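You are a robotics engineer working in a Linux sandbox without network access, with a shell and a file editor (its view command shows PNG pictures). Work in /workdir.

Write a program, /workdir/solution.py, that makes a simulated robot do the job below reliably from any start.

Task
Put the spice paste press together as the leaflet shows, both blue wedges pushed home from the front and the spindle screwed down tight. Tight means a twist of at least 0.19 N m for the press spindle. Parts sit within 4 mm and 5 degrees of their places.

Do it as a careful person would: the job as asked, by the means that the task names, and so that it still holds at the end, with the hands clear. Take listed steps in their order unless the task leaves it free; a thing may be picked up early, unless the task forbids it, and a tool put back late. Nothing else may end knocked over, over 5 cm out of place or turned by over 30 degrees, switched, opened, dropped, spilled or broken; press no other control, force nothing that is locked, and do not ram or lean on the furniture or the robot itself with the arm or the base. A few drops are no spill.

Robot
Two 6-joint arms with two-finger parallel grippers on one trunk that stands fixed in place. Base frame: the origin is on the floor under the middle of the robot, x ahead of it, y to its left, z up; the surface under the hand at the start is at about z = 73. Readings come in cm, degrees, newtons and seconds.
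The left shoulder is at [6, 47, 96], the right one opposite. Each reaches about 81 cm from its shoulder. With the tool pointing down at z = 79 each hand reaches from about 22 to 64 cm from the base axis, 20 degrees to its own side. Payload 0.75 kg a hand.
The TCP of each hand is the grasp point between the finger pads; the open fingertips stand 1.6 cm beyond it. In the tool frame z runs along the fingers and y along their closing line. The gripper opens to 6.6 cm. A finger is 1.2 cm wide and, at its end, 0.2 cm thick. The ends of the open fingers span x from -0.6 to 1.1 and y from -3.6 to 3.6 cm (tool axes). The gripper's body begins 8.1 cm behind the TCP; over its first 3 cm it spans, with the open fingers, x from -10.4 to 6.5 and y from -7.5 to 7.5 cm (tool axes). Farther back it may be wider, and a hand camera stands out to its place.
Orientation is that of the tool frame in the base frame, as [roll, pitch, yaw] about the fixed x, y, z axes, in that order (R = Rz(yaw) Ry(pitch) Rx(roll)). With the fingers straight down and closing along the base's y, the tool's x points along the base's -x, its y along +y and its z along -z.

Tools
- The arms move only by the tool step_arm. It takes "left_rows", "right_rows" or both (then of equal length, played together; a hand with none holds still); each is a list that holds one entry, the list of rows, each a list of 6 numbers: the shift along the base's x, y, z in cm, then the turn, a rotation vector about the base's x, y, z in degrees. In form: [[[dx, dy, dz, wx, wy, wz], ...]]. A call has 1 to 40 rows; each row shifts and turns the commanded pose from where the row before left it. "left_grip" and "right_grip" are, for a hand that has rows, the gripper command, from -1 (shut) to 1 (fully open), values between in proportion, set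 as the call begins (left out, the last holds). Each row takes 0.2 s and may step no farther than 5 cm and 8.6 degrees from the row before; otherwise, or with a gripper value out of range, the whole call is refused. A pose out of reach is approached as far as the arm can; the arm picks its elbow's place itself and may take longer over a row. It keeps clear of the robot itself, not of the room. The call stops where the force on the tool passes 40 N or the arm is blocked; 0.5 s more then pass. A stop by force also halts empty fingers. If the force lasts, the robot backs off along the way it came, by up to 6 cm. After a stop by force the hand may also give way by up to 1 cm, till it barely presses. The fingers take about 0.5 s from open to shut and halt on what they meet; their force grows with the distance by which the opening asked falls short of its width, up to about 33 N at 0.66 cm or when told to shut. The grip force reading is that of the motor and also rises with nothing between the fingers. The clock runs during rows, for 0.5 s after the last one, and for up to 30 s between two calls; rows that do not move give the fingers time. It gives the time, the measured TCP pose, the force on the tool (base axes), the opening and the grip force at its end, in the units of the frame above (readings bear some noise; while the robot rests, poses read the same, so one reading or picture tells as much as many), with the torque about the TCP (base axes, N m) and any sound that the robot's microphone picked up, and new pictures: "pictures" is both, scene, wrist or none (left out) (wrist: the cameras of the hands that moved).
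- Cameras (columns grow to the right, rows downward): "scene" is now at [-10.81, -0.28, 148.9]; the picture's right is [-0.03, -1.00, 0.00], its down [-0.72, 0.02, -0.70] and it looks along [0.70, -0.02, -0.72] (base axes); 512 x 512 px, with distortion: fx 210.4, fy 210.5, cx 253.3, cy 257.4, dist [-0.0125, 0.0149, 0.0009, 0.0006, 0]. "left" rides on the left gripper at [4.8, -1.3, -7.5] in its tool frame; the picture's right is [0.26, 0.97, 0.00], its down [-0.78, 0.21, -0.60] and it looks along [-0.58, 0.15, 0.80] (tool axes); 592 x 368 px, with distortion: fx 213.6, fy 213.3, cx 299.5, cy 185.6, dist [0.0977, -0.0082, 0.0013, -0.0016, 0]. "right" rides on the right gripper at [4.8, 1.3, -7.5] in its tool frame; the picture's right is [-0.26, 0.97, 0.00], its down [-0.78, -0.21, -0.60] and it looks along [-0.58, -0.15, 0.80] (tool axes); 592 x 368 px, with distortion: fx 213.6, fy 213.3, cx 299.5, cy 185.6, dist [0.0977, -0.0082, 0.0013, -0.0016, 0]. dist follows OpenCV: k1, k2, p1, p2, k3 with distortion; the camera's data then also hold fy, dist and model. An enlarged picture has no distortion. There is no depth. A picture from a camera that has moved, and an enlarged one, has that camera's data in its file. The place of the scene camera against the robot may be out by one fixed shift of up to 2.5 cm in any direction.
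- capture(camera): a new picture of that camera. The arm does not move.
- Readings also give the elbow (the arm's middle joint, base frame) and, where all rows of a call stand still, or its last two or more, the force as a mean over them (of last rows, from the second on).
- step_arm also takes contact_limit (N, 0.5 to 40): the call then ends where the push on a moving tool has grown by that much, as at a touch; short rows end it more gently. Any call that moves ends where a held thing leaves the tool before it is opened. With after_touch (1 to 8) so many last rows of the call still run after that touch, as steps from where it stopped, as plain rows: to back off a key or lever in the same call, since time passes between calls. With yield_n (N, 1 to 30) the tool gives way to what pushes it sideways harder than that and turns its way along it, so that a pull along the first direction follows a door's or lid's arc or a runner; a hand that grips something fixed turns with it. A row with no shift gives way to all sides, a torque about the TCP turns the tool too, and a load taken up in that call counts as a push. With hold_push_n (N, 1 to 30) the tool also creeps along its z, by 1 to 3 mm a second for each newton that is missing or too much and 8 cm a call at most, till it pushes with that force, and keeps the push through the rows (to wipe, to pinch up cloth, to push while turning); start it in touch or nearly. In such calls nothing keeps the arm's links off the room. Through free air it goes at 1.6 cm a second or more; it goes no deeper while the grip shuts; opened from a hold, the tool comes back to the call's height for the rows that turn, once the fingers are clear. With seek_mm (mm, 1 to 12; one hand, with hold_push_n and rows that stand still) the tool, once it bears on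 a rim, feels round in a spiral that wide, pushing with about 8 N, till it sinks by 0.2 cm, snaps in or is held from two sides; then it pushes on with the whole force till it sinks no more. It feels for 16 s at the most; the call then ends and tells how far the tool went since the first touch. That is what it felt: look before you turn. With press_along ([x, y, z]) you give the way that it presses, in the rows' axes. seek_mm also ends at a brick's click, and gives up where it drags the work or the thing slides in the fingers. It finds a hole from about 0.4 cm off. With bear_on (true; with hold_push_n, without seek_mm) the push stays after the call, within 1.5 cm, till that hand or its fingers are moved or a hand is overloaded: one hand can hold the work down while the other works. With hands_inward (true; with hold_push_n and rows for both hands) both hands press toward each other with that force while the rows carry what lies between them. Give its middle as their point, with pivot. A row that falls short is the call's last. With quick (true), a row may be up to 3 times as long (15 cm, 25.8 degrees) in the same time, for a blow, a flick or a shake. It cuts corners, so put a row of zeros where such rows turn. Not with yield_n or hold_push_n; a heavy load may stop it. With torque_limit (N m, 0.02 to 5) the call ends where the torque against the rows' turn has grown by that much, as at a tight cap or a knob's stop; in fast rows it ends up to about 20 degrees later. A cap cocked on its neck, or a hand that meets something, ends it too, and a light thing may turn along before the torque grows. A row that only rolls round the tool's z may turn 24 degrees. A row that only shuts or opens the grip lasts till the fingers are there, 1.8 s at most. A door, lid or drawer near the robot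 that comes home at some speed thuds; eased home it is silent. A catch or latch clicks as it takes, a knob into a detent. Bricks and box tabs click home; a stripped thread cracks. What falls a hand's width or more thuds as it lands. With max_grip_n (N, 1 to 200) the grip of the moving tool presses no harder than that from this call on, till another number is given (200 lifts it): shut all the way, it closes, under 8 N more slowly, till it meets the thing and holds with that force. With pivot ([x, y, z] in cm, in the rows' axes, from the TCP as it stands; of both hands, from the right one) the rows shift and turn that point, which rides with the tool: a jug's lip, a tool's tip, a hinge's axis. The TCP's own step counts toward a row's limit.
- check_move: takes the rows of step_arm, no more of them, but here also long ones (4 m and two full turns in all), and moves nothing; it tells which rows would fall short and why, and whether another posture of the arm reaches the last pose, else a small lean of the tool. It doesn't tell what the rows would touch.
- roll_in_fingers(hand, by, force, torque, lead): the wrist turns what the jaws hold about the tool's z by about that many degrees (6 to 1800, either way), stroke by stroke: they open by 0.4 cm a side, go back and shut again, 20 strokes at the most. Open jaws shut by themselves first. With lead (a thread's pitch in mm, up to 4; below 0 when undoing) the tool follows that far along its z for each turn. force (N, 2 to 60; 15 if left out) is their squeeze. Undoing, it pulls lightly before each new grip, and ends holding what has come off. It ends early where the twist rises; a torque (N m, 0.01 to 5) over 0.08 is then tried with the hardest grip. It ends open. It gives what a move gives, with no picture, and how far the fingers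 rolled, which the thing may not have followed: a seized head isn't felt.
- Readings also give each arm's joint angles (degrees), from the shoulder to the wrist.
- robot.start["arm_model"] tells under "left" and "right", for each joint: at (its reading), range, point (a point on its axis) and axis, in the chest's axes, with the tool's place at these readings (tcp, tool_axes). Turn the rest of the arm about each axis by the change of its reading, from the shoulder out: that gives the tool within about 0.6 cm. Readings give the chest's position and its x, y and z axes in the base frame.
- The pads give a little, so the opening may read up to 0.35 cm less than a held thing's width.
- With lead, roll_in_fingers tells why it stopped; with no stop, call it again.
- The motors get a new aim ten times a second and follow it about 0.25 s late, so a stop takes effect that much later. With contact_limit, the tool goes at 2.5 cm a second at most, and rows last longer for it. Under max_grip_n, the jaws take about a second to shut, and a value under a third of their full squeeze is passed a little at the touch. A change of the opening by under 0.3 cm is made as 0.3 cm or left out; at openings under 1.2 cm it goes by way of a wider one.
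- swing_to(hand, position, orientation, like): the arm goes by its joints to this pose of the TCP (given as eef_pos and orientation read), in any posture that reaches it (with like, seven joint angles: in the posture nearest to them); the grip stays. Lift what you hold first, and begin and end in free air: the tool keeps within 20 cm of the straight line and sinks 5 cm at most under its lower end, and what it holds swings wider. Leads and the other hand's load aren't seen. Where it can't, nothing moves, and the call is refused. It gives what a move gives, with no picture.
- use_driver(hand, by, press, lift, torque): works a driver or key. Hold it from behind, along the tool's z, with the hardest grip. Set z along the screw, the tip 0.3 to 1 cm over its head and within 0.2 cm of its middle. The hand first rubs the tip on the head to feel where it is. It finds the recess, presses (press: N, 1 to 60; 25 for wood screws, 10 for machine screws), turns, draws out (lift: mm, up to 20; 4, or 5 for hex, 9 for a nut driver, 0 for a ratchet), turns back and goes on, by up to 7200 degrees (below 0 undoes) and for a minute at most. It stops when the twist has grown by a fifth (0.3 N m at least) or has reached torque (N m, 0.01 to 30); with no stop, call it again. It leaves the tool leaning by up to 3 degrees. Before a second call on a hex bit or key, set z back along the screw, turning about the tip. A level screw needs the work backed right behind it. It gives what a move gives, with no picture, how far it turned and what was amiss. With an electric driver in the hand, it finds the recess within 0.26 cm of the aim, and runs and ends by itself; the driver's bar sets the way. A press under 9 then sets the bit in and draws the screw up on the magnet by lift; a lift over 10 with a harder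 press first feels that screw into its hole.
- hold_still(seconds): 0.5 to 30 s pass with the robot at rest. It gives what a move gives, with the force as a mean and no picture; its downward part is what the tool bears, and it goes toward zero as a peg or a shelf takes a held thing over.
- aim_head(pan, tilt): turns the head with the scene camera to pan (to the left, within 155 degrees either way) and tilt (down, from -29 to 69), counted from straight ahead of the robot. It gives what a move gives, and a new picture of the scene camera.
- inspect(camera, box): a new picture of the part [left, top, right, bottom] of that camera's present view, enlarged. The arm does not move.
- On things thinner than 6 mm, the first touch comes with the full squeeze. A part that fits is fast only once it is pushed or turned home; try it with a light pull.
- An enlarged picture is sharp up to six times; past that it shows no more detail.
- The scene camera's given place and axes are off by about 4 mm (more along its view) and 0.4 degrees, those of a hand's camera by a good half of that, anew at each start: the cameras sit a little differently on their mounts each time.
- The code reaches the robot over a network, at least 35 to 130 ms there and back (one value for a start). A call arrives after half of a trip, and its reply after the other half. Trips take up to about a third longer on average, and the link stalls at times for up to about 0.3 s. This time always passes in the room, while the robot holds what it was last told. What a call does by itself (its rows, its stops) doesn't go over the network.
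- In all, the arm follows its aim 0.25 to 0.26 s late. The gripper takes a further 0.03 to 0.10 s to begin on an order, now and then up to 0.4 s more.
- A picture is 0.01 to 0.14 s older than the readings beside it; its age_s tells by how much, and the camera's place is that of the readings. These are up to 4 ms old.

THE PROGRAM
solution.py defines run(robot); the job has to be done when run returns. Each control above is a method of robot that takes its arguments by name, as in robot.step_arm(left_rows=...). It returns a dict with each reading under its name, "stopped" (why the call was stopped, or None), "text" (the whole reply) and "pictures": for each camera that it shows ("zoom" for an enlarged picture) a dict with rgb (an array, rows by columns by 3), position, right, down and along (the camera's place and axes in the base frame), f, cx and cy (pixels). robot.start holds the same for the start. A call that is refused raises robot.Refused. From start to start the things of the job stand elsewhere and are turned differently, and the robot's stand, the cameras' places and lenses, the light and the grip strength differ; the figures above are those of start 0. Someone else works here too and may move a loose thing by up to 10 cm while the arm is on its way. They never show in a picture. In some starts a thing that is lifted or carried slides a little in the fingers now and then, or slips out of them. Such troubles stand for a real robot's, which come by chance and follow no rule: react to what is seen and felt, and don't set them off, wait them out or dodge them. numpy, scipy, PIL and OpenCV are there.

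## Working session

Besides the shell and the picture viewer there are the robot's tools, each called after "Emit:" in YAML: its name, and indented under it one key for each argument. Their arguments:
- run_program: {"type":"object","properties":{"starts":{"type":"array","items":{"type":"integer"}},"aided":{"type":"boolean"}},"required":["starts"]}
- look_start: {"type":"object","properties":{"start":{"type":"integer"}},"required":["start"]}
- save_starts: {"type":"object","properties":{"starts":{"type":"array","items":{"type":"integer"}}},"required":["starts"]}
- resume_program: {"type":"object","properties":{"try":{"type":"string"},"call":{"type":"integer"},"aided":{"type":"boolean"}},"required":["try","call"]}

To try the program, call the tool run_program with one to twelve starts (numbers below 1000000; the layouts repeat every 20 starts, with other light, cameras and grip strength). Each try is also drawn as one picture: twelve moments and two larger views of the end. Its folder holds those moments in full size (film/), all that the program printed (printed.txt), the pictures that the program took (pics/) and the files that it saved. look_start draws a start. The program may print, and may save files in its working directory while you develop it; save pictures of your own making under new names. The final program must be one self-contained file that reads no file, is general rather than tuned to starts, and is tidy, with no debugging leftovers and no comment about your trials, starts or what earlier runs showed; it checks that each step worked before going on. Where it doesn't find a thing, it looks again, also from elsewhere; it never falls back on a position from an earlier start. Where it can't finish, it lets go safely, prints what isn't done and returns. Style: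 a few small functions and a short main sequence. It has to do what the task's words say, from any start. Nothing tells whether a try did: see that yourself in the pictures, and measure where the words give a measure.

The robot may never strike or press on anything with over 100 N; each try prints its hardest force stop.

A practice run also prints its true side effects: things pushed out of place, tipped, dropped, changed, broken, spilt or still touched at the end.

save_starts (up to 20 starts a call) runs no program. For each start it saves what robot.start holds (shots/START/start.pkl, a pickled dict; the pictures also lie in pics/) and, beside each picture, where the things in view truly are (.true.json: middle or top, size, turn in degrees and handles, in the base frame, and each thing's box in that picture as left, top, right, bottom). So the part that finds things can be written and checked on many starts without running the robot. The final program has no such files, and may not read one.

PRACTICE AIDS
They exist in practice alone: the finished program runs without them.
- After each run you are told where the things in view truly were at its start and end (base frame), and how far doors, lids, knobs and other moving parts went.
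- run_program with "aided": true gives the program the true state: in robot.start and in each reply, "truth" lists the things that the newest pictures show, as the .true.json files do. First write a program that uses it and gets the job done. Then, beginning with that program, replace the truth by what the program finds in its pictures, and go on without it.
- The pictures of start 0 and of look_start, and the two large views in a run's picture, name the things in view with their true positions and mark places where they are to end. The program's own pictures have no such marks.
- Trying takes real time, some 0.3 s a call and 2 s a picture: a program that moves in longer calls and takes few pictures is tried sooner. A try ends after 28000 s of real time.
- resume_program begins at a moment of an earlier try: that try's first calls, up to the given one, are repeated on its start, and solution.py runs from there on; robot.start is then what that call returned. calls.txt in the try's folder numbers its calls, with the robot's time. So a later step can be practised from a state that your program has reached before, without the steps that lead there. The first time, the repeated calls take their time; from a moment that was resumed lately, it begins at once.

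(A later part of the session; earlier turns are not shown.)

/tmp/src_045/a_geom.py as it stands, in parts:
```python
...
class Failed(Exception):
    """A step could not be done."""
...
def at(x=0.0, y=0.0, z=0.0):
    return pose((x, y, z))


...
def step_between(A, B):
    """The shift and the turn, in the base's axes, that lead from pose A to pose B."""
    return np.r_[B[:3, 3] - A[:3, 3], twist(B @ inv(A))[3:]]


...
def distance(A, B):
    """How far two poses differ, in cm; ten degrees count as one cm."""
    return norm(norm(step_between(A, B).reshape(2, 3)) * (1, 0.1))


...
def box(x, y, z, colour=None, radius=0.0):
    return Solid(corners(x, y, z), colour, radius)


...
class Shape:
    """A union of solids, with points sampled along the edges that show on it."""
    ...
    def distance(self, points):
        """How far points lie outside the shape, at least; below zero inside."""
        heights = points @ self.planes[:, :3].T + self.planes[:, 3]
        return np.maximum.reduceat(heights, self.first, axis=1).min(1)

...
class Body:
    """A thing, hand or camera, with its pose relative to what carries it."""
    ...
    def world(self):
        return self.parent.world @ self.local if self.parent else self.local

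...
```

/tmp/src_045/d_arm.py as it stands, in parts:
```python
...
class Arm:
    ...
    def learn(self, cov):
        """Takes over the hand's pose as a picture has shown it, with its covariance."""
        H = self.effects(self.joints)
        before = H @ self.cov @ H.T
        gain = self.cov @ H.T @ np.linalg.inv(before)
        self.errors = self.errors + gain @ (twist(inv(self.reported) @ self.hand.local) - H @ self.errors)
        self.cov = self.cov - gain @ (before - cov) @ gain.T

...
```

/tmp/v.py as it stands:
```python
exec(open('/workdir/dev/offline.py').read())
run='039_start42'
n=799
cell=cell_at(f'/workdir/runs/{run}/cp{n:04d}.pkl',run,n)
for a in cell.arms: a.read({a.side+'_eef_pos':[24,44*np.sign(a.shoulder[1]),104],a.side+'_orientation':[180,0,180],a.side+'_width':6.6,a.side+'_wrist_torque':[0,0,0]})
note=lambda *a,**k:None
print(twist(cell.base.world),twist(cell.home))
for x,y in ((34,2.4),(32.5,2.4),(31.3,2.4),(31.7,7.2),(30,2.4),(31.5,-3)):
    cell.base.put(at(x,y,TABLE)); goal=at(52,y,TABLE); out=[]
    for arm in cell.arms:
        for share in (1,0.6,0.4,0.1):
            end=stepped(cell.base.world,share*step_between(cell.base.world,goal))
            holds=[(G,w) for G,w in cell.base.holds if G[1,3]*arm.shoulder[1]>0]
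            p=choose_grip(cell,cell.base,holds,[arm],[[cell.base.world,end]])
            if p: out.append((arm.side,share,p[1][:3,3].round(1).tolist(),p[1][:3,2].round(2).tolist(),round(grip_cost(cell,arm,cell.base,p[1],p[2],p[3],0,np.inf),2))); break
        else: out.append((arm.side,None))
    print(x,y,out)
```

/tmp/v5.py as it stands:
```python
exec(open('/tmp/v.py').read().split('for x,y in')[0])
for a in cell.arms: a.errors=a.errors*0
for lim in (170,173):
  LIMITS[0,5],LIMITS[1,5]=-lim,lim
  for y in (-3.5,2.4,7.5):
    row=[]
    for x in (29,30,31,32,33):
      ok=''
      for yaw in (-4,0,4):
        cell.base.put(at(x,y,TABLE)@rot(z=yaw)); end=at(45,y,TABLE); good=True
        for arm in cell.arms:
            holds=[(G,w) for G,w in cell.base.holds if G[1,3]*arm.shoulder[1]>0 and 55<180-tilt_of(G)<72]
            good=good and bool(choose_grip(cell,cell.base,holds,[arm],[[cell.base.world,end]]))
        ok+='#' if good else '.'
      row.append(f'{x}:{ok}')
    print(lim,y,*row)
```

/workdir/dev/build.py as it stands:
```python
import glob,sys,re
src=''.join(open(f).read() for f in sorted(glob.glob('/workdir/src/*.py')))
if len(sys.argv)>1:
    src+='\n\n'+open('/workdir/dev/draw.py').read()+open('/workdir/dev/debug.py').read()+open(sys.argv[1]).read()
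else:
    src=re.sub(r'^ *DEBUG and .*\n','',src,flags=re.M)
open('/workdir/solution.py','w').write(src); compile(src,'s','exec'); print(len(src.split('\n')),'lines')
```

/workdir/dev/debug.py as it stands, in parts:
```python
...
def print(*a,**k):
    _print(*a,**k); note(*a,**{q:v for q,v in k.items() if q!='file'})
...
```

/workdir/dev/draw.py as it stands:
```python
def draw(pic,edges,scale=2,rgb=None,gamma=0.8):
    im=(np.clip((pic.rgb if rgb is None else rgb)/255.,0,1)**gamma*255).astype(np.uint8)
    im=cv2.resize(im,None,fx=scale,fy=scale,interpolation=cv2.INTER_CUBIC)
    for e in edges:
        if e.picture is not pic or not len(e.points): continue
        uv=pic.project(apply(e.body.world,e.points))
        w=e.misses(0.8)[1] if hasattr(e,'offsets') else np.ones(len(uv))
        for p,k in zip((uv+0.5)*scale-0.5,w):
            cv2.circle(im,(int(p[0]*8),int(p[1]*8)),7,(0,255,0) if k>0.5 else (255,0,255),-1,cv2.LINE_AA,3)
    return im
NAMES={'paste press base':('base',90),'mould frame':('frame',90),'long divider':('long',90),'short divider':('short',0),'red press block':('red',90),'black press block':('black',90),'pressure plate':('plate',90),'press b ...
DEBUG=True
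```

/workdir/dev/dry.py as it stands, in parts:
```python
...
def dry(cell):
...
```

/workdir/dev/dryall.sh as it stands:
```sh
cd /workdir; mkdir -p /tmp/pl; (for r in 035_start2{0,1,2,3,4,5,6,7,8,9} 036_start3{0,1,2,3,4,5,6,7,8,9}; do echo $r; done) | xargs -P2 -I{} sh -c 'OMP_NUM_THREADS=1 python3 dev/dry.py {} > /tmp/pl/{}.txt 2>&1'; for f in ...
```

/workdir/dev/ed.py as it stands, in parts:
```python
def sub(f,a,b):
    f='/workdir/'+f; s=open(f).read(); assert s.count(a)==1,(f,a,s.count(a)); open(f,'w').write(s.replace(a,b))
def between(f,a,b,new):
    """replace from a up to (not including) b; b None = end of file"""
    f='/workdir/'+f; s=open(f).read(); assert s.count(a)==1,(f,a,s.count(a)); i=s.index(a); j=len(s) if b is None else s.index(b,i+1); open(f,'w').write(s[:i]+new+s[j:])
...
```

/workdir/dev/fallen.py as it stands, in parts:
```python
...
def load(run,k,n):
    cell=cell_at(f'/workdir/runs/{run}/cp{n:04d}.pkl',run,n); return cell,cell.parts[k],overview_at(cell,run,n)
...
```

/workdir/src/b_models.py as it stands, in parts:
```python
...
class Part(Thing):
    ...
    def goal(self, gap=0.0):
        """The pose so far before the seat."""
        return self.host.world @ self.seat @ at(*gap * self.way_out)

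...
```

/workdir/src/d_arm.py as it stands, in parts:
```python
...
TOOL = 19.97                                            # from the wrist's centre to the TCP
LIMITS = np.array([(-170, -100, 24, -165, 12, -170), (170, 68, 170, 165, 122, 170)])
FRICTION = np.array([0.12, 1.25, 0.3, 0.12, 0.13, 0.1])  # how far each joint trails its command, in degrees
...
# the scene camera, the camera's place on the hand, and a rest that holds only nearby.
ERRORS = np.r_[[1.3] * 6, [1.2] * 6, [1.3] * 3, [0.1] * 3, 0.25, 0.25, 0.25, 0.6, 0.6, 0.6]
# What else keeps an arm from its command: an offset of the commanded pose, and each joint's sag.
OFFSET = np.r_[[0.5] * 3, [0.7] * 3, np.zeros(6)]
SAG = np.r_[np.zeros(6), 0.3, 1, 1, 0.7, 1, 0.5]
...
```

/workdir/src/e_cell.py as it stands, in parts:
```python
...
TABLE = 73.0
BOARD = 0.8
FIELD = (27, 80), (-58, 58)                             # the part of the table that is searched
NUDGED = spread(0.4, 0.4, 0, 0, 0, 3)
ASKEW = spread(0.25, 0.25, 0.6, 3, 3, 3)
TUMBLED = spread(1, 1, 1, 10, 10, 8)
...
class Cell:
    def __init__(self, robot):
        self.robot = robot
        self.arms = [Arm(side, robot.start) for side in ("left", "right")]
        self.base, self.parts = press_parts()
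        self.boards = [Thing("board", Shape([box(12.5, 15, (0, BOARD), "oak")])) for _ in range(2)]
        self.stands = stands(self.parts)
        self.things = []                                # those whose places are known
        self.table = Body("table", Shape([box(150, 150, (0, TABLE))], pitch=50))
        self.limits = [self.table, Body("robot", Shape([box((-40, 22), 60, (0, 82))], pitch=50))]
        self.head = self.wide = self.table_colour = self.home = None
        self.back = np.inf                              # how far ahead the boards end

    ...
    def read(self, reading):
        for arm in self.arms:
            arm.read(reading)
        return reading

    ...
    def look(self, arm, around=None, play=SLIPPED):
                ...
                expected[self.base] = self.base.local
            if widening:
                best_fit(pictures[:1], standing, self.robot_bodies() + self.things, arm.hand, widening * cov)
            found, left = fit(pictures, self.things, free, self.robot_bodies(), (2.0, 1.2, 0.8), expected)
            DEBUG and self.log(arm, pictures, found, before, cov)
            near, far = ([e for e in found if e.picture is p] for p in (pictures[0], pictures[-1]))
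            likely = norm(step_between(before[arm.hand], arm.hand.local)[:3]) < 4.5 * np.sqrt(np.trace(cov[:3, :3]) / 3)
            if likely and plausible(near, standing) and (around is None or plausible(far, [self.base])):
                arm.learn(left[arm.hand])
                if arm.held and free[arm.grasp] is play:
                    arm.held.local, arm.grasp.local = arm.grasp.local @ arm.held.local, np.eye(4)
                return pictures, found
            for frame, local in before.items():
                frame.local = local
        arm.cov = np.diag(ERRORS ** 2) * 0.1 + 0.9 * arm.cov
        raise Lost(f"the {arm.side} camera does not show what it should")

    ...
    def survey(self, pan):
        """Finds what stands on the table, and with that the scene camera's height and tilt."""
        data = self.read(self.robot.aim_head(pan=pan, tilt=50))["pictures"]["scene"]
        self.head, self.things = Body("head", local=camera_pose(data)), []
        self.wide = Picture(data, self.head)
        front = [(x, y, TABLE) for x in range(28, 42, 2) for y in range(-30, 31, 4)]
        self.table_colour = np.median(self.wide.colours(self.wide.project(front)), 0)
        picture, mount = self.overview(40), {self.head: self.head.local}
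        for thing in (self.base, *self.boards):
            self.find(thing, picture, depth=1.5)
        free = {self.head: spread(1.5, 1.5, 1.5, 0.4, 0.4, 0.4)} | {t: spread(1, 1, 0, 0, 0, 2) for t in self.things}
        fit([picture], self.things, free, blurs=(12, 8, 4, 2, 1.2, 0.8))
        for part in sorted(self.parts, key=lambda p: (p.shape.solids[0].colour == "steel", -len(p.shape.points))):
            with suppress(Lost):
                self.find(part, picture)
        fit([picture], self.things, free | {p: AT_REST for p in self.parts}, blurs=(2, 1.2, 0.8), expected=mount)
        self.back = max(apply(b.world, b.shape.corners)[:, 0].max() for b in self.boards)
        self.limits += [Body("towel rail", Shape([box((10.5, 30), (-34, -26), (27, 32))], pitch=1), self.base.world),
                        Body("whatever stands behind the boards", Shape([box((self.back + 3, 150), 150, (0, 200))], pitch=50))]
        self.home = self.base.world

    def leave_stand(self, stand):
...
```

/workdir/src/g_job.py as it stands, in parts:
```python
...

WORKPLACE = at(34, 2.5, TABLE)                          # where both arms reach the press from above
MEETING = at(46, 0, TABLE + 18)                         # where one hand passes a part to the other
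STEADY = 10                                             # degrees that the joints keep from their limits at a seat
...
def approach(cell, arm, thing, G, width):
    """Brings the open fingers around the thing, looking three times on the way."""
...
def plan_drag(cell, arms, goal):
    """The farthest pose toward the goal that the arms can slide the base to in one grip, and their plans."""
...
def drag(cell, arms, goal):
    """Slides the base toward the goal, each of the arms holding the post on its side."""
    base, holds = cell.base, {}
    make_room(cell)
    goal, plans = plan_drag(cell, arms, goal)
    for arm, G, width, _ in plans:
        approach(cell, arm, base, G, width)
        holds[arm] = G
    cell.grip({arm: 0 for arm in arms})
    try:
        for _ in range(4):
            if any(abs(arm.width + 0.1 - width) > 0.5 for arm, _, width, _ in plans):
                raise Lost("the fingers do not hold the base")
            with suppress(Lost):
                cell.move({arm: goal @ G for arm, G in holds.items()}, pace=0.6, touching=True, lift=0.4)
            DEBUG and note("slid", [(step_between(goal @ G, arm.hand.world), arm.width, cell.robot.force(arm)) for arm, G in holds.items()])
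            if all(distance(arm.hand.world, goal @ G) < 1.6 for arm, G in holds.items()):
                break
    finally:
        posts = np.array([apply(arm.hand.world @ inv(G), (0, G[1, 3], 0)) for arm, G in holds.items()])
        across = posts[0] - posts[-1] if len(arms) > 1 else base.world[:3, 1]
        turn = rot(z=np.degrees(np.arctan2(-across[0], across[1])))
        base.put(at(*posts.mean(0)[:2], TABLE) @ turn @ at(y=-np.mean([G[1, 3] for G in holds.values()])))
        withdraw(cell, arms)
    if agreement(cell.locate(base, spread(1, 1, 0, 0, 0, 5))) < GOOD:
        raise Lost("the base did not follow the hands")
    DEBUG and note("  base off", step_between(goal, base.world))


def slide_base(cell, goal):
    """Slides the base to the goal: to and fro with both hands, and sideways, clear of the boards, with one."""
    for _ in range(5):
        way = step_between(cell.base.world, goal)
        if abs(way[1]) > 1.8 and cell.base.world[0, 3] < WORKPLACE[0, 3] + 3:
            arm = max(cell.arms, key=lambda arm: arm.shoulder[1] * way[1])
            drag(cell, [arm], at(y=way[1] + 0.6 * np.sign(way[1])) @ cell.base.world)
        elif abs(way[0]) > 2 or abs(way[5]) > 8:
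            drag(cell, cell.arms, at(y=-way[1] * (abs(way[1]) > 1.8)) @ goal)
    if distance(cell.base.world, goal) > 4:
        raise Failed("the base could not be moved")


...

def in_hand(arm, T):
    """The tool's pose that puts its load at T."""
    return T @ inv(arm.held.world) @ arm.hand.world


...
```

```bash
cd /workdir; sed -n 1,236p src/a_geom.py; grep -n "home\|WORKPLACE" dev/*.py | cut -c1-170
```

```text
"""Puts the spice paste press together as its leaflet shows.

The parts are found by fitting their shapes to the edges in the pictures. The same fit tells where a
hand and its load truly are, so each grip and each insertion is steered by sight and checked afterwards.
The main sequence is run(), at the end.
"""

import itertools
from contextlib import suppress
from functools import cache

import cv2
import numpy as np
from scipy.linalg import block_diag
from scipy.spatial import ConvexHull
from scipy.spatial.transform import Rotation


class Failed(Exception):
    """A step could not be done."""


class Lost(Failed):
    """Things are not as they were taken to be."""


# ---------------------------------------------------------------- poses (4 x 4, cm and degrees)

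X, Y, Z = np.eye(3)


def pose(shift=(0, 0, 0), turn=(0, 0, 0)):
    T = np.eye(4)
    T[:3, :3] = cv2.Rodrigues(np.radians(np.array(turn, float)))[0]
    T[:3, 3] = shift
    return T


def at(x=0.0, y=0.0, z=0.0):
    return pose((x, y, z))


def rot(x=0.0, y=0.0, z=0.0):
    return pose(turn=(x, y, z))


def inv(T):
    return np.linalg.inv(T)


def apply(T, points):
    return np.asarray(points, float) @ T[:3, :3].T + T[:3, 3]


def twist(T):
    """The shift and the rotation vector of a pose."""
    return np.r_[T[:3, 3], Rotation.from_matrix(T[:3, :3]).as_rotvec(degrees=True)]


def step_between(A, B):
    """The shift and the turn, in the base's axes, that lead from pose A to pose B."""
    return np.r_[B[:3, 3] - A[:3, 3], twist(B @ inv(A))[3:]]


def stepped(T, step):
    """Pose T shifted, and turned about its own origin, in the base's axes."""
    moved = pose(turn=step[3:]) @ T
    moved[:3, 3] = T[:3, 3] + step[:3]
    return moved


def distance(A, B):
    """How far two poses differ, in cm; ten degrees count as one cm."""
    return norm(norm(step_between(A, B).reshape(2, 3)) * (1, 0.1))


def yaw_of(T):
    return np.degrees(np.arctan2(T[1, 0] - T[0, 1], T[0, 0] + T[1, 1]))


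def tilt_of(T):
    return np.degrees(np.arccos(np.clip(T[2, 2], -1, 1)))


def spread(*sigmas):
    """The covariance of a twist whose six numbers vary independently."""
    return np.diag(np.maximum(sigmas, 1e-4) ** 2)


def norm(v):
    return np.linalg.norm(v, axis=-1)


def unit(v):
    return v / (norm(v)[..., None] + 1e-12)


# ---------------------------------------------------------------- shapes

class Solid:
    """A convex piece of a part. Its edges are rounded by the given radius."""

    def __init__(self, corners, colour=None, radius=0.0):
        self.corners, self.colour, self.radius = np.array(corners, float), colour, radius
        hull = ConvexHull(self.corners)
        self.planes = hull.equations[np.unique(hull.equations.round(4) + 0.0, axis=0, return_index=True)[1]]
        self.edges = []
        for face, neighbours in enumerate(hull.neighbors):
            for k, other in enumerate(neighbours):
                n1, n2 = hull.equations[face, :3], hull.equations[other, :3]
                if face < other and n1 @ n2 < 0.9999:
                    self.edges.append((*np.delete(hull.simplices[face], k), n1, n2))


def span(a):
    return (-a, a) if np.isscalar(a) else a


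def corners(x, y, z):
    """Corners of a box; each side is a range, or a half width about zero."""
    return list(itertools.product(span(x), span(y), span(z)))


def box(x, y, z, colour=None, radius=0.0):
    return Solid(corners(x, y, z), colour, radius)


def loft(sections, colour=None):
    """The hull of level rectangles, each given by its two sides and its height."""
    return Solid([c for x, y, z in sections for c in corners(x, y, [z])], colour)


def drum(r, z, colour=None, radius=0.0, x=0.0, y=0.0, sides=20):
    a = np.arange(sides) * 2 * np.pi / sides
    return Solid([(x + r * np.cos(t), y + r * np.sin(t), h) for t in a for h in z], colour, radius)


def mirrored(solids, axis):
    flip = np.where(np.arange(3) == "xyz".index(axis), -1, 1)
    return solids + [Solid(s.corners * flip, s.colour, s.radius) for s in solids]


class Shape:
    """A union of solids, with points sampled along the edges that show on it."""

    def __init__(self, solids, pitch=0.25):
        self.solids = solids
        self.planes = np.vstack([s.planes for s in solids])
        self.first = np.cumsum([0] + [len(s.planes) for s in solids[:-1]])
        self.corners = np.vstack([s.corners for s in solids])
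        self.middle = (self.corners.min(0) + self.corners.max(0)) / 2
        self.size = norm(self.corners - self.middle).max()
        rows = []
        for k, s in enumerate(solids):
            for i, j, n1, n2 in s.edges:
                a, b = s.corners[i], s.corners[j]
                count = max(1, int(norm(b - a) / pitch))
                for t in (np.arange(count) + 0.5) / count:
                    rows.append([*(a + t * (b - a)), *unit(b - a), *n1, *n2, k, i, j, t])
        rows = np.array(rows).reshape(-1, 16)
        beside = unit(np.cross(rows[:, 3:6], rows[:, 6:9]))
        around = [rows[:, :3] + 0.02 * (np.cos(a) * rows[:, 6:9] + np.sin(a) * beside)
                  for a in np.arange(0.1, 2 * np.pi, np.pi / 16)]
        filled = sum(self.contains(p) for p in around) / 32
        bend = np.arccos(np.clip((rows[:, 6:9] * rows[:, 9:12]).sum(1), -1, 1)) / (2 * np.pi)
        convex, hollow = abs(filled - 0.5 + bend) < 0.04, (filled > 0.6) & (filled < 0.9)
        rows, self.hollow = rows[convex | hollow], hollow[convex | hollow]
        self.points, self.along, self.n1, self.n2 = np.split(rows[:, :12], 4, axis=1)
        self.radius = np.array([solids[int(k)].radius for k in rows[:, 12]])
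        self.colour = np.array([solids[int(k)].colour for k in rows[:, 12]])
        self.source = rows[:, 12:]
        samples = np.vstack([[s.corners.mean(0) for s in solids], self.corners, self.points])
        self.probes = samples[np.unique(samples // 0.6, axis=0, return_index=True)[1]]

    def distance(self, points):
        """How far points lie outside the shape, at least; below zero inside."""
        heights = points @ self.planes[:, :3].T + self.planes[:, 3]
        return np.maximum.reduceat(heights, self.first, axis=1).min(1)

    def contains(self, points):
        return self.distance(points) < 0

    def hides(self, eye, points, margin=0.0):
        """Which points the shape, grown by the margin, hides from the eye."""
        rays = points - eye
        near = norm(np.cross(unit(rays), self.middle - eye)) < self.size + 2 * margin
        slope = rays[near] @ self.planes[:, :3].T
        with np.errstate(divide="ignore", invalid="ignore"):
            t = (margin - self.planes[:, :3] @ eye - self.planes[:, 3]) / slope
        enter = np.maximum.reduceat(np.where(slope < 0, t, 0), self.first, axis=1)
        leave = np.minimum.reduceat(np.where(slope >= 0, t, 1), self.first, axis=1)
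        near[near] = (np.maximum(enter, 0) < np.minimum(leave, 1)).any(1)
        return near


class Body:
    """A thing, hand or camera, with its pose relative to what carries it."""

    def __init__(self, name, shape=None, local=np.eye(4), parent=None, margin=-0.02):
        self.name, self.shape, self.local, self.parent, self.margin = name, shape, local, parent, margin

    @property
    def world(self):
        return self.parent.world @ self.local if self.parent else self.local

    def put(self, world, parent=None):
        self.parent = parent
        self.local = inv(parent.world) @ world if parent else world

    def rides_on(self, other):
        return self is other or (self.parent is not None and self.parent.rides_on(other))


def clearance(shapes, bodies):
    """The least gap, up to 3 cm, between shapes at their poses and the bodies."""
    gap = 3.0
    for (shape, T), body in itertools.product(shapes, bodies):
        across = inv(body.world) @ T
        if body.shape.distance(apply(across, [shape.middle]))[0] < shape.size + gap:
            gap = min(gap, body.shape.distance(apply(across, shape.probes)).min(),
                      shape.distance(apply(inv(across), body.shape.probes)).min())
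    return gap


def gaps_to(points, bodies):
    """How far, up to 3 cm, each point lies from the nearest of the bodies."""
    return np.min([np.full(len(points), 3), *(body.shape.distance(apply(inv(body.world), points)) for body in bodies)], 0)


def at_rest(shape, T, bodies):
    """Whether the shape could lie like that: sunk in none of the bodies, its middle over where it touches them."""
    probes = apply(T, shape.probes)
    gaps = gaps_to(probes, bodies)
    around = np.array([apply(rot(z=angle), X) for angle in range(0, 360, 30)])
    reach = (probes[gaps < 0.7] - apply(T, shape.middle)) @ around.T
    return gaps.min() > -0.7 and reach.max(0, initial=-1).min() > -0.5
dev/debug.py:58:      back=cell.limits[-1].shape.corners[:,0].min(),home=getattr(cell,'home',None),start={'arm_model':cell.robot.start['arm_model'],'pictures':{k:{a:b for
dev/debug.py:74:    cell.head=Body('head',local=d['head']); cell.wide=Picture(d['wide'],cell.head); cell.table_colour=d['tc']; cell.home=d['home']; cell.back=d['back']-3
dev/debug.py:75:    cell.limits.append(Body("towel rail", Shape([box((10.5, 30), (-34, -26), (27, 32))], pitch=1), d['home']))
dev/dry.py:29:    dry(cell); home=cell.base.world
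dev/dry.py:30:    for step,arg in [(mount,p) for p in cell.parts]+[(tighten,cell.parts[-1])]+[(slide_base,home)]+[(mount,p) for p in cell.parts[-3:-1]]:
dev/dry.py:33:        except Failed as e: _print('FAIL',getattr(arg,'name','home'),e); return
dev/dry.py:34:        if time.time()-t>25: _print('   slow',getattr(arg,'name','home'),round(time.time()-t))
dev/plan.py:3:    home=cell.base.world; base=cell.base
dev/plan.py:7:    slide_base(cell,WORKPLACE)
dev/plan.py:19:    slide_base(cell,home)
dev/t2.py:7:    cell.home=cell.base.world
dev/t2.py:12:    persist(cell,slide_base,cell.home); checkpoint(cell,'back')
dev/t3.py:6:    cell.home=cell.base.world
dev/t4.py:7:        way=unit((WORKPLACE[:3,3]-part.world[:3,3])*(1,1,0))
dev/whatif.py:21:            xy=origin[:2,3]+rng.uniform(0,0.6)*(WORKPLACE[:2,3]-origin[:2,3])+rng.normal(0,3,2)
```

```bash
cd /workdir; sed -i 's/for x in (29,30,31,32,33)/for x in (31,32,32.5,33,33.5,34,35)/' /tmp/v5.py; time OMP_NUM_THREADS=1 python3 /tmp/v5.py 2>&1 | tail -8
```

```text
[33.54  2.43 73.    0.   -0.   -0.6 ] [51.61  1.67 73.    0.   -0.   -0.14]
170 -3.5 31:.#. 32:.## 32.5:.## 33:### 33.5:### 34:### 35:###
170 2.4 31:.#. 32:##. 32.5:##. 33:### 33.5:### 34:### 35:###
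170 7.5 31:... 32:#.. 32.5:##. 33:##. 33.5:##. 34:##. 35:###
173 -3.5 31:.#. 32:### 32.5:### 33:### 33.5:### 34:### 35:###
173 2.4 31:.#. 32:### 32.5:### 33:### 33.5:### 34:### 35:###
173 7.5 31:.#. 32:##. 32.5:##. 33:### 33.5:### 34:### 35:###
real	0m59.311s
user	0m59.126s
sys	0m0.112s
```

```bash
cd /workdir; cat > /tmp/v7.py <<'E'
import pickle,glob,numpy as np,sys
np.set_printoptions(precision=1,suppress=True,linewidth=200)
for run in sorted(glob.glob('/workdir/runs/03[69]_*')+glob.glob('/workdir/runs/04[01]_*')):
    cps=sorted(glob.glob(run+'/cp*.pkl'))
    if not cps: continue
    try: calls=pickle.load(open(run+'/calls.pkl','rb'))[0]
    except Exception as e: calls=None
    es=[];home=None
    for f in cps:
        d=pickle.load(open(f,'rb')); home=d['home']
        e=np.mean([a[0][12:14] for a in d['arms']],0)
        if abs(e).max()>0: es.append(e)
    es=np.array(es)
    tx=min((52,57),key=lambda x:abs(x-home[0,3])); ty=min((-3,2,7),key=lambda y:abs(y-home[1,3]))
    tr=None
    if calls:
        for c in calls[:3]:
            if 'truth' in c[3]:
                tr=[t for t in c[3]['truth'] if 'base' in t['name']]
                if tr: tx,ty=tr[0]['centre'][:2]; break
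    true=home[:2,3]-(tx,ty)
    err=es-true
    print(run[-11:],true,'first',err[0],'last',err[-1],'range x %.1f %.1f y %.1f %.1f'%(err[:,0].min(),err[:,0].max(),err[:,1].min(),err[:,1].max()))
E
python3 /tmp/v7.py
```

```text
036_start30 [ 1.8 -0.8] first [-0.3  0.1] last [-0.2  0.2] range x -0.3 -0.2 y 0.1 0.2
036_start31 [-0.6  0.3] first [ 0.2 -0.3] last [0. 0.] range x 0.0 0.2 y -0.3 0.1
036_start32 [ 0.6 -0.6] first [-0.7 -0.2] last [-0.6 -0.2] range x -0.7 -0.6 y -0.2 -0.1
036_start33 [0.  0.2] first [-0.1 -0.3] last [-0.3 -0.1] range x -0.3 -0.1 y -0.4 -0.0
036_start34 [0.5 1.1] first [-0.7 -0.6] last [-0.6 -0.5] range x -0.7 -0.6 y -0.6 -0.3
036_start35 [-0.8  0.1] first [0.1 0.4] last [-0.1  0.2] range x -0.1 0.1 y 0.2 0.4
036_start36 [ 1.4 -0.2] first [-0.  -0.7] last [-0.  -0.2] range x -0.1 0.1 y -0.7 -0.2
036_start37 [-0.8  0. ] first [ 0.6 -1. ] last [ 0.4 -0.6] range x 0.4 0.6 y -1.0 -0.6
036_start38 [ 0.  -0.1] first [-1.   0.7] last [-0.9  0.4] range x -1.1 -0.9 y 0.4 0.8
036_start39 [-1.2 -1.1] first [-0.1  0.1] last [-0.3  0. ] range x -0.3 -0.1 y -0.2 0.1
039_start40 [ 0.8 -1. ] first [-0.8  0.6] last [-0.6 -0. ] range x -0.8 -0.6 y -0.0 0.6
039_start41 [0.3 1. ] first [ 0.4 -0.5] last [ 0.2 -0. ] range x 0.2 0.4 y -0.5 0.0
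039_start42 [-0.4 -0.3] first [-0.7  0.2] last [-0.6  0.1] range x -0.7 -0.6 y 0.1 0.3
039_start43 [-0.3 -0.2] first [-0.7  0.2] last [-0.7  0.4] range x -0.8 -0.7 y 0.2 0.4
039_start44 [ 1.1 -0.9] first [-0.3 -0. ] last [-0.4  0.2] range x -0.5 -0.3 y -0.0 0.2
039_start45 [0.1 0.6] first [ 0.  -0.3] last [-0.2  0.1] range x -0.3 0.0 y -0.3 0.1
039_start46 [ 1.2 -0.9] first [-0.8 -0. ] last [-0.9 -0. ] range x -0.9 -0.8 y -0.0 0.0
039_start47 [1.5 0.1] first [-0.1 -0.3] last [-0.3  0. ] range x -0.3 -0.1 y -0.3 0.1
039_start48 [ 1.2 -0.5] first [-0.1 -0. ] last [-0.2  0.4] range x -0.2 -0.0 y -0.0 0.5
039_start49 [0.2 1.6] first [-0.9 -0.4] last [-0.9 -0.4] range x -1.0 -0.9 y -0.4 -0.4
040_start10 [-1.1  0.5] first [ 0.1 -0.5] last [-0.1 -0.4] range x -0.1 0.1 y -0.5 -0.3
040_start11 [-0.8  0.6] first [ 0.3 -0.2] last [-0.   0.6] range x -0.0 0.3 y -0.2 0.6
040_start12 [-0.9  0.1] first [-0.3 -0.2] last [-0.5  0.1] range x -0.5 -0.3 y -0.2 0.2
040_start13 [0.1 0.9] first [-0.1 -0.4] last [-0.3 -0. ] range x -0.3 -0.1 y -0.5 -0.0
040_start14 [ 1.  -0.9] first [-0.7  0.2] last [-0.6 -0.2] range x -0.8 -0.6 y -0.2 0.2
040_start15 [ 0.4 -0.5] first [-0.1  0.6] last [0.1 0.1] range x -0.1 0.1 y 0.1 0.6
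040_start16 [ 0.2 -0.6] first [ 0.2 -0.7] last [-0.  -0.4] range x -0.1 0.2 y -0.8 -0.4
040_start17 [-0.7 -0.8] first [ 0.6 -0.8] last [ 0.4 -0.4] range x 0.4 0.6 y -0.8 -0.4
040_start18 [ 0.8 -0.6] first [-1.1  0.8] last [-0.9  0.5] range x -1.2 -0.9 y 0.5 1.0
040_start19 [-0.8 -0.5] first [-0.1 -0. ] last [-0.4  0. ] range x -0.4 -0.1 y -0.2 0.1
/041_start0 [ 1.7 -0.8] first [-0.9  0.8] last [-0.6  0.3] range x -0.9 -0.6 y 0.3 0.8
/041_start1 [-1.2 -0.1] first [ 0.5 -0.1] last [0.3 0.2] range x 0.2 0.5 y -0.1 0.2
/041_start2 [-0.5  0. ] first [-0.7  0.1] last [-0.6  0.1] range x -0.8 -0.6 y 0.1 0.2
/041_start3 [0.9 0.5] first [-0.9 -0.2] last [-0.7 -0.2] range x -0.9 -0.7 y -0.2 -0.1
/041_start4 [ 0.2 -0.7] first [-0.3 -0.1] last [-0.4  0. ] range x -0.5 -0.3 y -0.1 0.1
/041_start5 [ 0.4 -1.1] first [-0.2  0.1] last [-0.2  0. ] range x -0.3 -0.2 y -0.0 0.1
/041_start6 [ 0.4 -0.7] first [-0.7 -0.2] last [-0.8 -0.1] range x -0.9 -0.7 y -0.2 -0.1
/041_start7 [ 1.1 -0.3] first [-0.1 -0.3] last [-0.2  0. ] range x -0.2 -0.1 y -0.3 0.1
/041_start8 [-0.2 -0.9] first [0.  0.1] last [-0.1  0.4] range x -0.1 0.1 y 0.0 0.4
/041_start9 [-0.1  0.7] first [-0.6  0. ] last [-1.   0.2] range x -1.0 -0.6 y 0.0 0.2
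```

```bash
cd /workdir; cat > /tmp/e1.py <<'E'
exec(open('/workdir/dev/ed.py').read())
sub(D,"LIMITS = np.array([(-170, -100, 24, -165, 12, -170), (170, 68, 170, 165, 122, 170)])","LIMITS = np.array([(-170, -100, 24, -165, 12, -173), (170, 68, 170, 165, 122, 173)])")
sub(E,"""FIELD = (27, 80), (-58, 58)                             # the part of the table that is searched
""","""FIELD = (27, 80), (-58, 58)                             # the part of the table that is searched
WORKPLACE = at(34.7, 2.5, TABLE)                        # from the trunk: where both arms reach the press from above
""")
sub(E,"""        self.limits = [self.table, Body("robot", Shape([box((-40, 22), 60, (0, 82))], pitch=50))]
""","""        self.trunk = Body("trunk", Shape([box((-40, 22), 60, (0, 82))], pitch=50))
        self.workplace = Body("workplace", local=WORKPLACE, parent=self.trunk)
        self.limits = [self.table, self.trunk]
""")
sub(E,"""                arm.learn(left[arm.hand])
""","""                arm.learn(left[arm.hand])
                self.trunk.local = at(*np.mean([each.errors[PLACE] for each in self.arms], 0))
""")
sub(E,"        self.home = self.base.world\n","        self.home = Body(\"home\", local=self.base.world)\n")
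sub(D,"""ERRORS = np.r_[[1.3] * 6, [1.2] * 6, [1.3] * 3, [0.1] * 3, 0.25, 0.25, 0.25, 0.6, 0.6, 0.6]
""","""ERRORS = np.r_[[1.3] * 6, [1.2] * 6, [1.3] * 3, [0.1] * 3, 0.25, 0.25, 0.25, 0.6, 0.6, 0.6]
PLACE = slice(12, 14)                                   # among them, the arm's place along the table
""")
sub(G,"WORKPLACE = at(34, 2.5, TABLE)                          # where both arms reach the press from above\n","")
sub(G,"""    goal, plans = plan_drag(cell, arms, goal)
    for arm, G, width, _ in plans:
        approach(cell, arm, base, G, width)
        holds[arm] = G
""","""    goal, plans = plan_drag(cell, arms, goal)
    ahead = goal[0, 3] - cell.trunk.world[0, 3]
    for arm, G, width, _ in plans:
        approach(cell, arm, base, G, width)
        holds[arm] = G
    goal[0, 3] = cell.trunk.world[0, 3] + ahead         # the hands' looks have shown better where the trunk stands
""")
between(G,"def slide_base(cell, goal):","def in_hand(arm, T):",'''def slide_base(cell, place):
    """Slides the base to the place: to and fro with both hands, and sideways, clear of the boards, with one."""
    for _ in range(5):
        way = step_between(cell.base.world, place.world)
        if abs(way[1]) > 1.8 and cell.base.world[0, 3] < cell.workplace.world[0, 3] + 3:
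            arm = max(cell.arms, key=lambda arm: arm.shoulder[1] * way[1])
            drag(cell, [arm], at(y=way[1] + 0.6 * np.sign(way[1])) @ cell.base.world)
        elif abs(way[0]) > 2 or abs(way[5]) > 8:
            drag(cell, cell.arms, at(y=-way[1] * (abs(way[1]) > 1.8)) @ place.world)
    if distance(cell.base.world, place.world) > 4:
        raise Failed("the base could not be moved")


def bring_near(cell):
    if distance(cell.base.world, cell.workplace.world) > 4:
        slide_base(cell, cell.workplace)


''')
E
cat dev/ed.py; python3 /tmp/e1.py; sed -n '/^def slide_base/,/^def reaches/p' src/g_job.py; sed -n 50,85p dev/debug.py; cat dev/t1.py
```

```text
def sub(f,a,b):
    f='/workdir/'+f; s=open(f).read(); assert s.count(a)==1,(f,a,s.count(a)); open(f,'w').write(s.replace(a,b))
def between(f,a,b,new):
    """replace from a up to (not including) b; b None = end of file"""
    f='/workdir/'+f; s=open(f).read(); assert s.count(a)==1,(f,a,s.count(a)); i=s.index(a); j=len(s) if b is None else s.index(b,i+1); open(f,'w').write(s[:i]+new+s[j:])
A,B,C,D,E,F,G=('src/'+n+'.py' for n in 'a_geom b_models c_see d_arm e_cell f_plan g_job'.split())
def slide_base(cell, place):
    """Slides the base to the place: to and fro with both hands, and sideways, clear of the boards, with one."""
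    for _ in range(5):
        way = step_between(cell.base.world, place.world)
        if abs(way[1]) > 1.8 and cell.base.world[0, 3] < cell.workplace.world[0, 3] + 3:
            arm = max(cell.arms, key=lambda arm: arm.shoulder[1] * way[1])
            drag(cell, [arm], at(y=way[1] + 0.6 * np.sign(way[1])) @ cell.base.world)
        elif abs(way[0]) > 2 or abs(way[5]) > 8:
            drag(cell, cell.arms, at(y=-way[1] * (abs(way[1]) > 1.8)) @ place.world)
    if distance(cell.base.world, place.world) > 4:
        raise Failed("the base could not be moved")


def bring_near(cell):
    if distance(cell.base.world, cell.workplace.world) > 4:
        slide_base(cell, cell.workplace)


def in_hand(arm, T):
    """The tool's pose that puts its load at T."""
    return T @ inv(arm.held.world) @ arm.hand.world


def reaches(arm, poses):
CAL=[]; CANDS=[]; MISSES=[]
Cell.log=_log
def _plain(cell):
    bodies=[cell.base,*cell.parts,*cell.boards,*cell.stands,*[b for a in cell.arms for b in (a.grasp,a.hand,a.camera)]]
    ix=lambda b: None if b is None else bodies.index(b)
    return dict(n=cell.robot.n,poses=[(b.local,ix(b.parent)) for b in bodies],
      known=[ix(t) for t in cell.things],arms=[(a.errors,a.cov,a.command,(a.trail,a.trail_cov),a.learnt_at,ix(a.held)) for a in cell.arms],
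      head=cell.head.local,wide=dict(rgb=cell.wide.rgb.astype(np.uint8),f=cell.wide.focus[0],fy=cell.wide.focus[1],cx=cell.wide.centre[0],cy=cell.wide.centre[1],dist=cell.wide.dist),tc=cell.table_colour,
      back=cell.limits[-1].shape.corners[:,0].min(),home=getattr(cell,'home',None),start={'arm_model':cell.robot.start['arm_model'],'pictures':{k:{a:b for a,b in v.items() if a!='rgb'} for k,v in cell.robot.start['pictures'].items()}})
def checkpoint(cell,name,quiet=True):
    note(f'== {name}: call {cell.robot.n} t={time.time()-T0:.0f}s')
    note('   truth',truth_text(cell.robot.truths))
    pickle.dump(_plain(cell),open(f'cp{cell.robot.n:04d}.pkl','wb'))
def restore(robot,path):
    d=pickle.load(open(path,'rb')); spy=Spy(robot,d['n'])
    spy.start={**robot.start,**d['start']}
    if 'left_eef_pos' not in spy.start:
        spy.start={**spy.step_arm(left_rows=[[[0]*6]]),**d['start']}
    cell=Cell(spy)
    bodies=[cell.base,*cell.parts,*cell.boards,*cell.stands,*[b for a in cell.arms for b in (a.grasp,a.hand,a.camera)]]
    for b,(T,p) in zip(bodies,d['poses']): b.local,b.parent=T,None if p is None else bodies[p]
    cell.things=[bodies[i] for i in d['known']]
    for a,v in zip(cell.arms,d['arms']):
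        a.errors,a.cov,a.command,tr,a.learnt_at=v[:5]; a.trail,a.trail_cov=tr if len(tr)==2 else (a.trail,a.trail_cov); a.held=None if v[5] is None else bodies[v[5]]; a.read(spy.start)
    cell.head=Body('head',local=d['head']); cell.wide=Picture(d['wide'],cell.head); cell.table_colour=d['tc']; cell.home=d['home']; cell.back=d['back']-3
    cell.limits.append(Body("towel rail", Shape([box((10.5, 30), (-34, -26), (27, 32))], pitch=1), d['home']))
    cell.limits.append(Body('back',Shape([box((d['back'],150),150,(0,200))],pitch=50)))
    return cell
T0=time.time()
def guarded(main):
    def run(robot):
        spy=[None]
        try: main(robot,spy)
        except Exception as e: note(traceback.format_exc()); print('EXC',repr(e))
        if spy[0] is not None: pickle.dump((spy[0].robot.calls,CAL,MISSES),open('calls.pkl','wb'))
        note('real time',round(time.time()-T0),{k:round(v) for k,v in SPENT.items()})
real_run=run
_init=Cell.__init__
@guarded
def run(robot,spy):
    def init(self,r): _init(self,r); spy[0]=self
    Cell.__init__=init
    real_run(Spy(robot))
```

```bash
cd /workdir; cat > /tmp/e2.py <<'E'
exec(open('/workdir/dev/ed.py').read())
sub('dev/debug.py',"home=getattr(cell,'home',None),","home=cell.home and cell.home.world,")
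sub('dev/debug.py',"cell.home=d['home'];","cell.home=Body('home',local=d['home']); cell.trunk.local=at(*np.mean([a.errors[PLACE] for a in cell.arms],0));")
sub('dev/dry.py',"home=cell.base.world","home=Body('home',local=cell.base.world)")
E
python3 /tmp/e2.py; cat dev/replay.py | head -40; nproc; time bash dev/dryall.sh
```

```text
# offline survey from a run's pictures
exec(open('/workdir/dev/offline.py').read())
class Canned:
    Refused=Exception
    def __init__(s,run):
        s.dir=f'/workdir/runs/{run}/pics/'
        fs=sorted(glob.glob(s.dir+'*.png'),key=lambda f:int(os.path.basename(f).split('_')[0]))
        s.zooms=[f for f in fs if 'zoom' in f]; s.scenes=[f for f in fs if 'scene' in f]; s.fs=fs
        s.start=pickle.load(open('/workdir/shots/0/start.pkl','rb')); s.n=0
    def aim_head(s,**k): return {**s.start,'pictures':{'scene':loadpic(s.scenes[1] if os.path.basename(s.scenes[0]).startswith('000') else s.scenes[0])}}
    def inspect(s,**k): return {'pictures':{'zoom':loadpic(s.zooms.pop(0))}}
def surveyed(run):
    cell=Cell(Canned(run))
    for a in cell.arms: a.read({a.side+'_eef_pos':[24,44*np.sign(a.shoulder[1]),104],a.side+'_orientation':[180,0,180],a.side+'_width':6.6,a.side+'_wrist_torque':[0,0,0]})
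    cell.read=lambda r:r
    keep=cell.overview
    def ov(n): cell.pic=keep(n); return cell.pic
    cell.overview=ov
    try:
        cell.survey(0)
        for s in cell.stands: cell.leave_stand(s)
    except Lost as e: print(e)
    print()
    return cell
2
035_start20.txt P r [ 0. 0. -1.] [ 55. 29. 81. 0. 70. 145. P l [ 0. 0. -1.] [-52. 23. 91. 0. 66. 38. T l 26 P r [ 0. 0.26 -0.97] [ 36. 46. 53. 13. 73. 123. P l [ 0. -0.26 -0.97] [-34. 44. 56. -13. 72. 60. ok
035_start21.txt P r [ 0. 0. -1.] [ 55. 30. 79. 0. 71. 145. P l [ 0. 0. -1.] [-51. 22. 92. 0. 66. 39. T l 26 P r [ 0. 0.13 -0.99] [ 34. 41. 61. 6. 74. 123. P l [ 0. -0.26 -0.97] [ -38. 48. 48. -12. 75. -125. ok
035_start22.txt P r [ 0. 0. -1.] [ 55. 29. 81. 0. 70. 145. P l [ 0. 0. -1.] [-52. 23. 91. 0. 66. 38. T l 26 P r [ 0. 0.26 -0.97] [ 37. 46. 52. 13. 73. 124. P l [ 0. -0.13 -0.99] [-36. 45. 52. -6. 78. 55. ok
035_start23.txt P r [ 0. 0. -1.] [ 54. 28. 82. 0. 70. 144. P l [ 0. 0. -1.] [-52. 24. 90. 0. 67. 38. T l 25 P r [ 0. 0.5 -0.87] [ 37. 49. 50. 26. 64. 118. P l [ 0. 0. -1.] [-33. 41. 60. 0. 79. 57. ok
035_start24.txt P r [ 0. 0. -1.] [ 55. 29. 81. 0. 70. 145. P l [ 0. 0. -1.] [-52. 23. 91. 0. 66. 38. T l 26 P r [ 0. 0.5 -0.87] [ 29. 52. 44. 28. 70. 112. P l [ 0. -0.38 -0.92] [-29. 50. 46. -20. 74. 65. ok
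035_start25.txt P r [ 0. 0. -1.] [ 55. 29. 81. 0. 70. 145. P l [ 0. 0. -1.] [-52. 23. 91. 0. 66. 38. T l 26 P r [ 0. 0.38 -0.92] [ 34. 46. 54. 20. 68. 118. P l [ 0. -0.13 -0.99] [ -34. 46. 51. -6. 79. -123. ok
035_start26.txt P r [ 0. 0. -1.] [ 55. 29. 81. 0. 70. 145. P l [ 0. 0. -1.] [-52. 23. 91. 0. 66. 38. T l 26 P r [ 0. 0.38 -0.92] [ 34. 48. 51. 20. 70. 119. P l [ 0. -0.26 -0.97] [-32. 44. 56. -13. 73. 61. ok
035_start27.txt P r [ 0. 0. -1.] [ 55. 30. 79. 0. 71. 145. P l [ 0. 0. -1.] [-51. 22. 92. 0. 66. 39. T l 26 P r [ 0. 0.38 -0.92] [ 27. 46. 53. 21. 71. 112. P l [ 0. -0.61 -0.79] [-29. 51. 50. -36. 64. 73. ok
035_start28.txt P r [ 0. 0. -1.] [ 55. 29. 81. 0. 70. 145. P l [ 0. 0. -1.] [-52. 23. 91. 0. 66. 38. T l 26 P r [ 0. 0.61 -0.79] [ 27. 51. 51. 37. 65. 105. P l [ 0. -0.38 -0.92] [-28. 50. 46. -21. 74. 66. ok
035_start29.txt BEYOND left [ 28.66 -8.1 93.49 178.93 -0. 19.6 ] -7 travel BEYOND left [ 28.66 -8.1 93.49 178.93 -0. 19.6 ] -7 align P r [ 0. 0. -1.] [ 54. 28. 82. 0. 70. 144. P l [ 0. 0. -1.] [-52. 24. 90. 0. 67. 38. T l 25 P r [ 0. 0.5 -0.87] [ 36. 49. 51. 27. 64. 117. P l [ 0. 0. -1.] [ -33. 43. 56. 0. 81. -123. ok
036_start30.txt BEYOND left [ 28.66 -8.1 93.49 -178.93 0. -19.6 ] -7 travel BEYOND left [ 28.66 -8.1 93.49 -178.93 0. -19.6 ] -7 align P r [ 0. 0. -1.] [ 54. 28. 82. 0. 70. 144. P l [ 0. 0. -1.] [-52. 24. 90. 0. 67. 38. T l 25 P r [ 0. 0.5 -0.87] [ 34. 50. 48. 27. 66. 117. P l [ 0. -0.13 -0.99] [-31. 44. 55. -7. 78. 60. ok
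036_start31.txt P r [ 0. 0. -1.] [ 55. 29. 81. 0. 70. 145. P l [ 0. 0. -1.] [-52. 23. 91. 0. 66. 38. T l 26 P r [ 0. 0.5 -0.87] [ 30. 51. 46. 28. 69. 112. P l [ 0. -0.38 -0.92] [-28. 48. 49. -21. 73. 66. ok
036_start32.txt P r [ 0. 0. -1.] [ 55. 29. 81. 0. 70. 145. P l [ 0. 0. -1.] [-52. 23. 91. 0. 66. 38. T l 26 P r [ 0. 0.26 -0.97] [ 35. 48. 49. 13. 75. 123. P l [ 0. -0.26 -0.97] [-34. 44. 56. -13. 72. 59. ok
036_start33.txt P r [ 0. 0. -1.] [ 55. 30. 79. 0. 71. 145. P l [ 0. 0. -1.] [-51. 22. 92. 0. 66. 39. T l 26 P r [ 0. 0.13 -0.99] [ 35. 44. 55. 6. 77. 123. P l [ 0. -0.26 -0.97] [ -37. 48. 47. -12. 75. -125. ok
036_start34.txt P r [ 0. 0. -1.] [ 55. 29. 81. 0. 70. 145. P l [ 0. 0. -1.] [-52. 23. 91. 0. 66. 38. T l 26 P r [ 0. 0.61 -0.79] [ 28. 50. 51. 37. 64. 106. P l [ 0. -0.38 -0.92] [-28. 48. 50. -21. 72. 67. ok
036_start35.txt P r [ 0. 0. -1.] [ 55. 29. 81. 0. 70. 145. P l [ 0. 0. -1.] [-52. 23. 91. 0. 66. 38. T l 26 P r [ 0. 0.26 -0.97] [ 37. 46. 52. 13. 73. 124. P l [ 0. -0.13 -0.99] [-36. 44. 54. -6. 77. 55. ok
036_start36.txt P r [ 0. 0. -1.] [ 55. 29. 81. 0. 70. 145. P l [ 0. 0. -1.] [-52. 23. 91. 0. 66. 38. T l 26 P r [ 0. 0.38 -0.92] [ 33. 46. 54. 20. 69. 118. P l [ 0. -0.26 -0.97] [-33. 46. 53. -13. 74. 60. ok
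036_start37.txt P r [ 0. 0. -1.] [ 55. 29. 81. 0. 70. 145. P l [ 0. 0. -1.] [-52. 23. 91. 0. 66. 38. T l 26 P r [ 0. 0.5 -0.87] [ 29. 51. 48. 28. 69. 112. P l [ 0. -0.38 -0.92] [-29. 48. 50. -21. 72. 65. ok
036_start38.txt P r [ 0. 0. -1.] [ 55. 29. 81. 0. 70. 145. P l [ 0. 0. -1.] [-52. 23. 91. 0. 66. 38. T l 26 P r [ 0. 0.26 -0.97] [ 36. 47. 50. 12. 74. 124. P l [ 0. -0.13 -0.99] [ -35. 45. 52. -6. 78. -124. ok
036_start39.txt P r [ 0. 0. -1.] [ 55. 29. 81. 0. 70. 145. P l [ 0. 0. -1.] [-52. 23. 91. 0. 66. 38. T l 26 P r [ 0. 0.26 -0.97] [ 36. 43. 58. 13. 71. 123. P l [ 0. -0.13 -0.99] [-38. 45. 52. -6. 78. 53. ok
real	6m35.163s
user	12m50.015s
sys	0m9.560s
```

```bash
cd /workdir; python3 dev/build.py; python3 -m pyflakes solution.py 2>&1 | head; grep -c DEBUG solution.py; wc -l solution.py; awk 'length>130' solution.py | wc -l; diff /tmp/solution_045.py solution.py; cp solution.py /tmp/solution_046.py; rm -rf /tmp/src_046; cp -r src /tmp/src_046
```

```text
1872 lines
python3.13: No module named pyflakes
0
1871 solution.py
0
398c398
<     base = Thing("base", base_shape(), grips=[((0, y, z), axis, width) for y in (-10, 10) for z in (4.6, 5.3, 6, 6.7)
---
>     base = Thing("base", base_shape(), grips=[((0, y, z), axis, width) for y in (-10, 10) for z in (4.6, 5, 5.3, 6, 6.7)
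710c710
< LIMITS = np.array([(-170, -100, 24, -165, 12, -170), (170, 68, 170, 165, 122, 170)])
---
> LIMITS = np.array([(-170, -100, 24, -165, 12, -173), (170, 68, 170, 165, 122, 173)])
715a716
> PLACE = slice(12, 14)                                   # among them, the arm's place along the table
870a872
> WORKPLACE = at(34.7, 2.5, TABLE)                        # from the trunk: where both arms reach the press from above
889c891,893
<         self.limits = [self.table, Body("robot", Shape([box((-40, 22), 60, (0, 82))], pitch=50))]
---
>         self.trunk = Body("trunk", Shape([box((-40, 22), 60, (0, 82))], pitch=50))
>         self.workplace = Body("workplace", local=WORKPLACE, parent=self.trunk)
>         self.limits = [self.table, self.trunk]
1039a1044
>                 self.trunk.local = at(*np.mean([each.errors[PLACE] for each in self.arms], 0))
1124c1129
<         self.home = self.base.world
---
>         self.home = Body("home", local=self.base.world)
1272c1277,1278
<         path = np.linspace(arm.joints_for(A), arm.joints_for(B), int(distance(A, B) / 2.5) + 2)
---
>         first, last = arm.joints_for(A), arm.joints_for(B)
>         path = np.linspace(first, last, int(max(distance(A, B) / 2.5, abs(last - first).max() / 10)) + 2)
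1308d1313
< WORKPLACE = at(34, 2.5, TABLE)                          # where both arms reach the press from above
1365a1371
>     ahead = goal[0, 3] - cell.trunk.world[0, 3]
1368a1375
>     goal[0, 3] = cell.trunk.world[0, 3] + ahead         # the hands' looks have shown better where the trunk stands
1388,1389c1395,1396
< def slide_base(cell, goal):
<     """Slides the base to the goal: to and fro with both hands, and sideways, clear of the boards, with one."""
---
> def slide_base(cell, place):
>     """Slides the base to the place: to and fro with both hands, and sideways, clear of the boards, with one."""
1391,1392c1398,1399
<         way = step_between(cell.base.world, goal)
<         if abs(way[1]) > 1.8 and cell.base.world[0, 3] < WORKPLACE[0, 3] + 3:
---
>         way = step_between(cell.base.world, place.world)
>         if abs(way[1]) > 1.8 and cell.base.world[0, 3] < cell.workplace.world[0, 3] + 3:
1396,1397c1403,1404
<             drag(cell, cell.arms, at(y=-way[1] * (abs(way[1]) > 1.8)) @ goal)
<     if distance(cell.base.world, goal) > 4:
---
>             drag(cell, cell.arms, at(y=-way[1] * (abs(way[1]) > 1.8)) @ place.world)
>     if distance(cell.base.world, place.world) > 4:
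1402,1403c1409,1410
<     if distance(cell.base.world, WORKPLACE) > 4:
<         slide_base(cell, WORKPLACE)
---
>     if distance(cell.base.world, cell.workplace.world) > 4:
>         slide_base(cell, cell.workplace)
```

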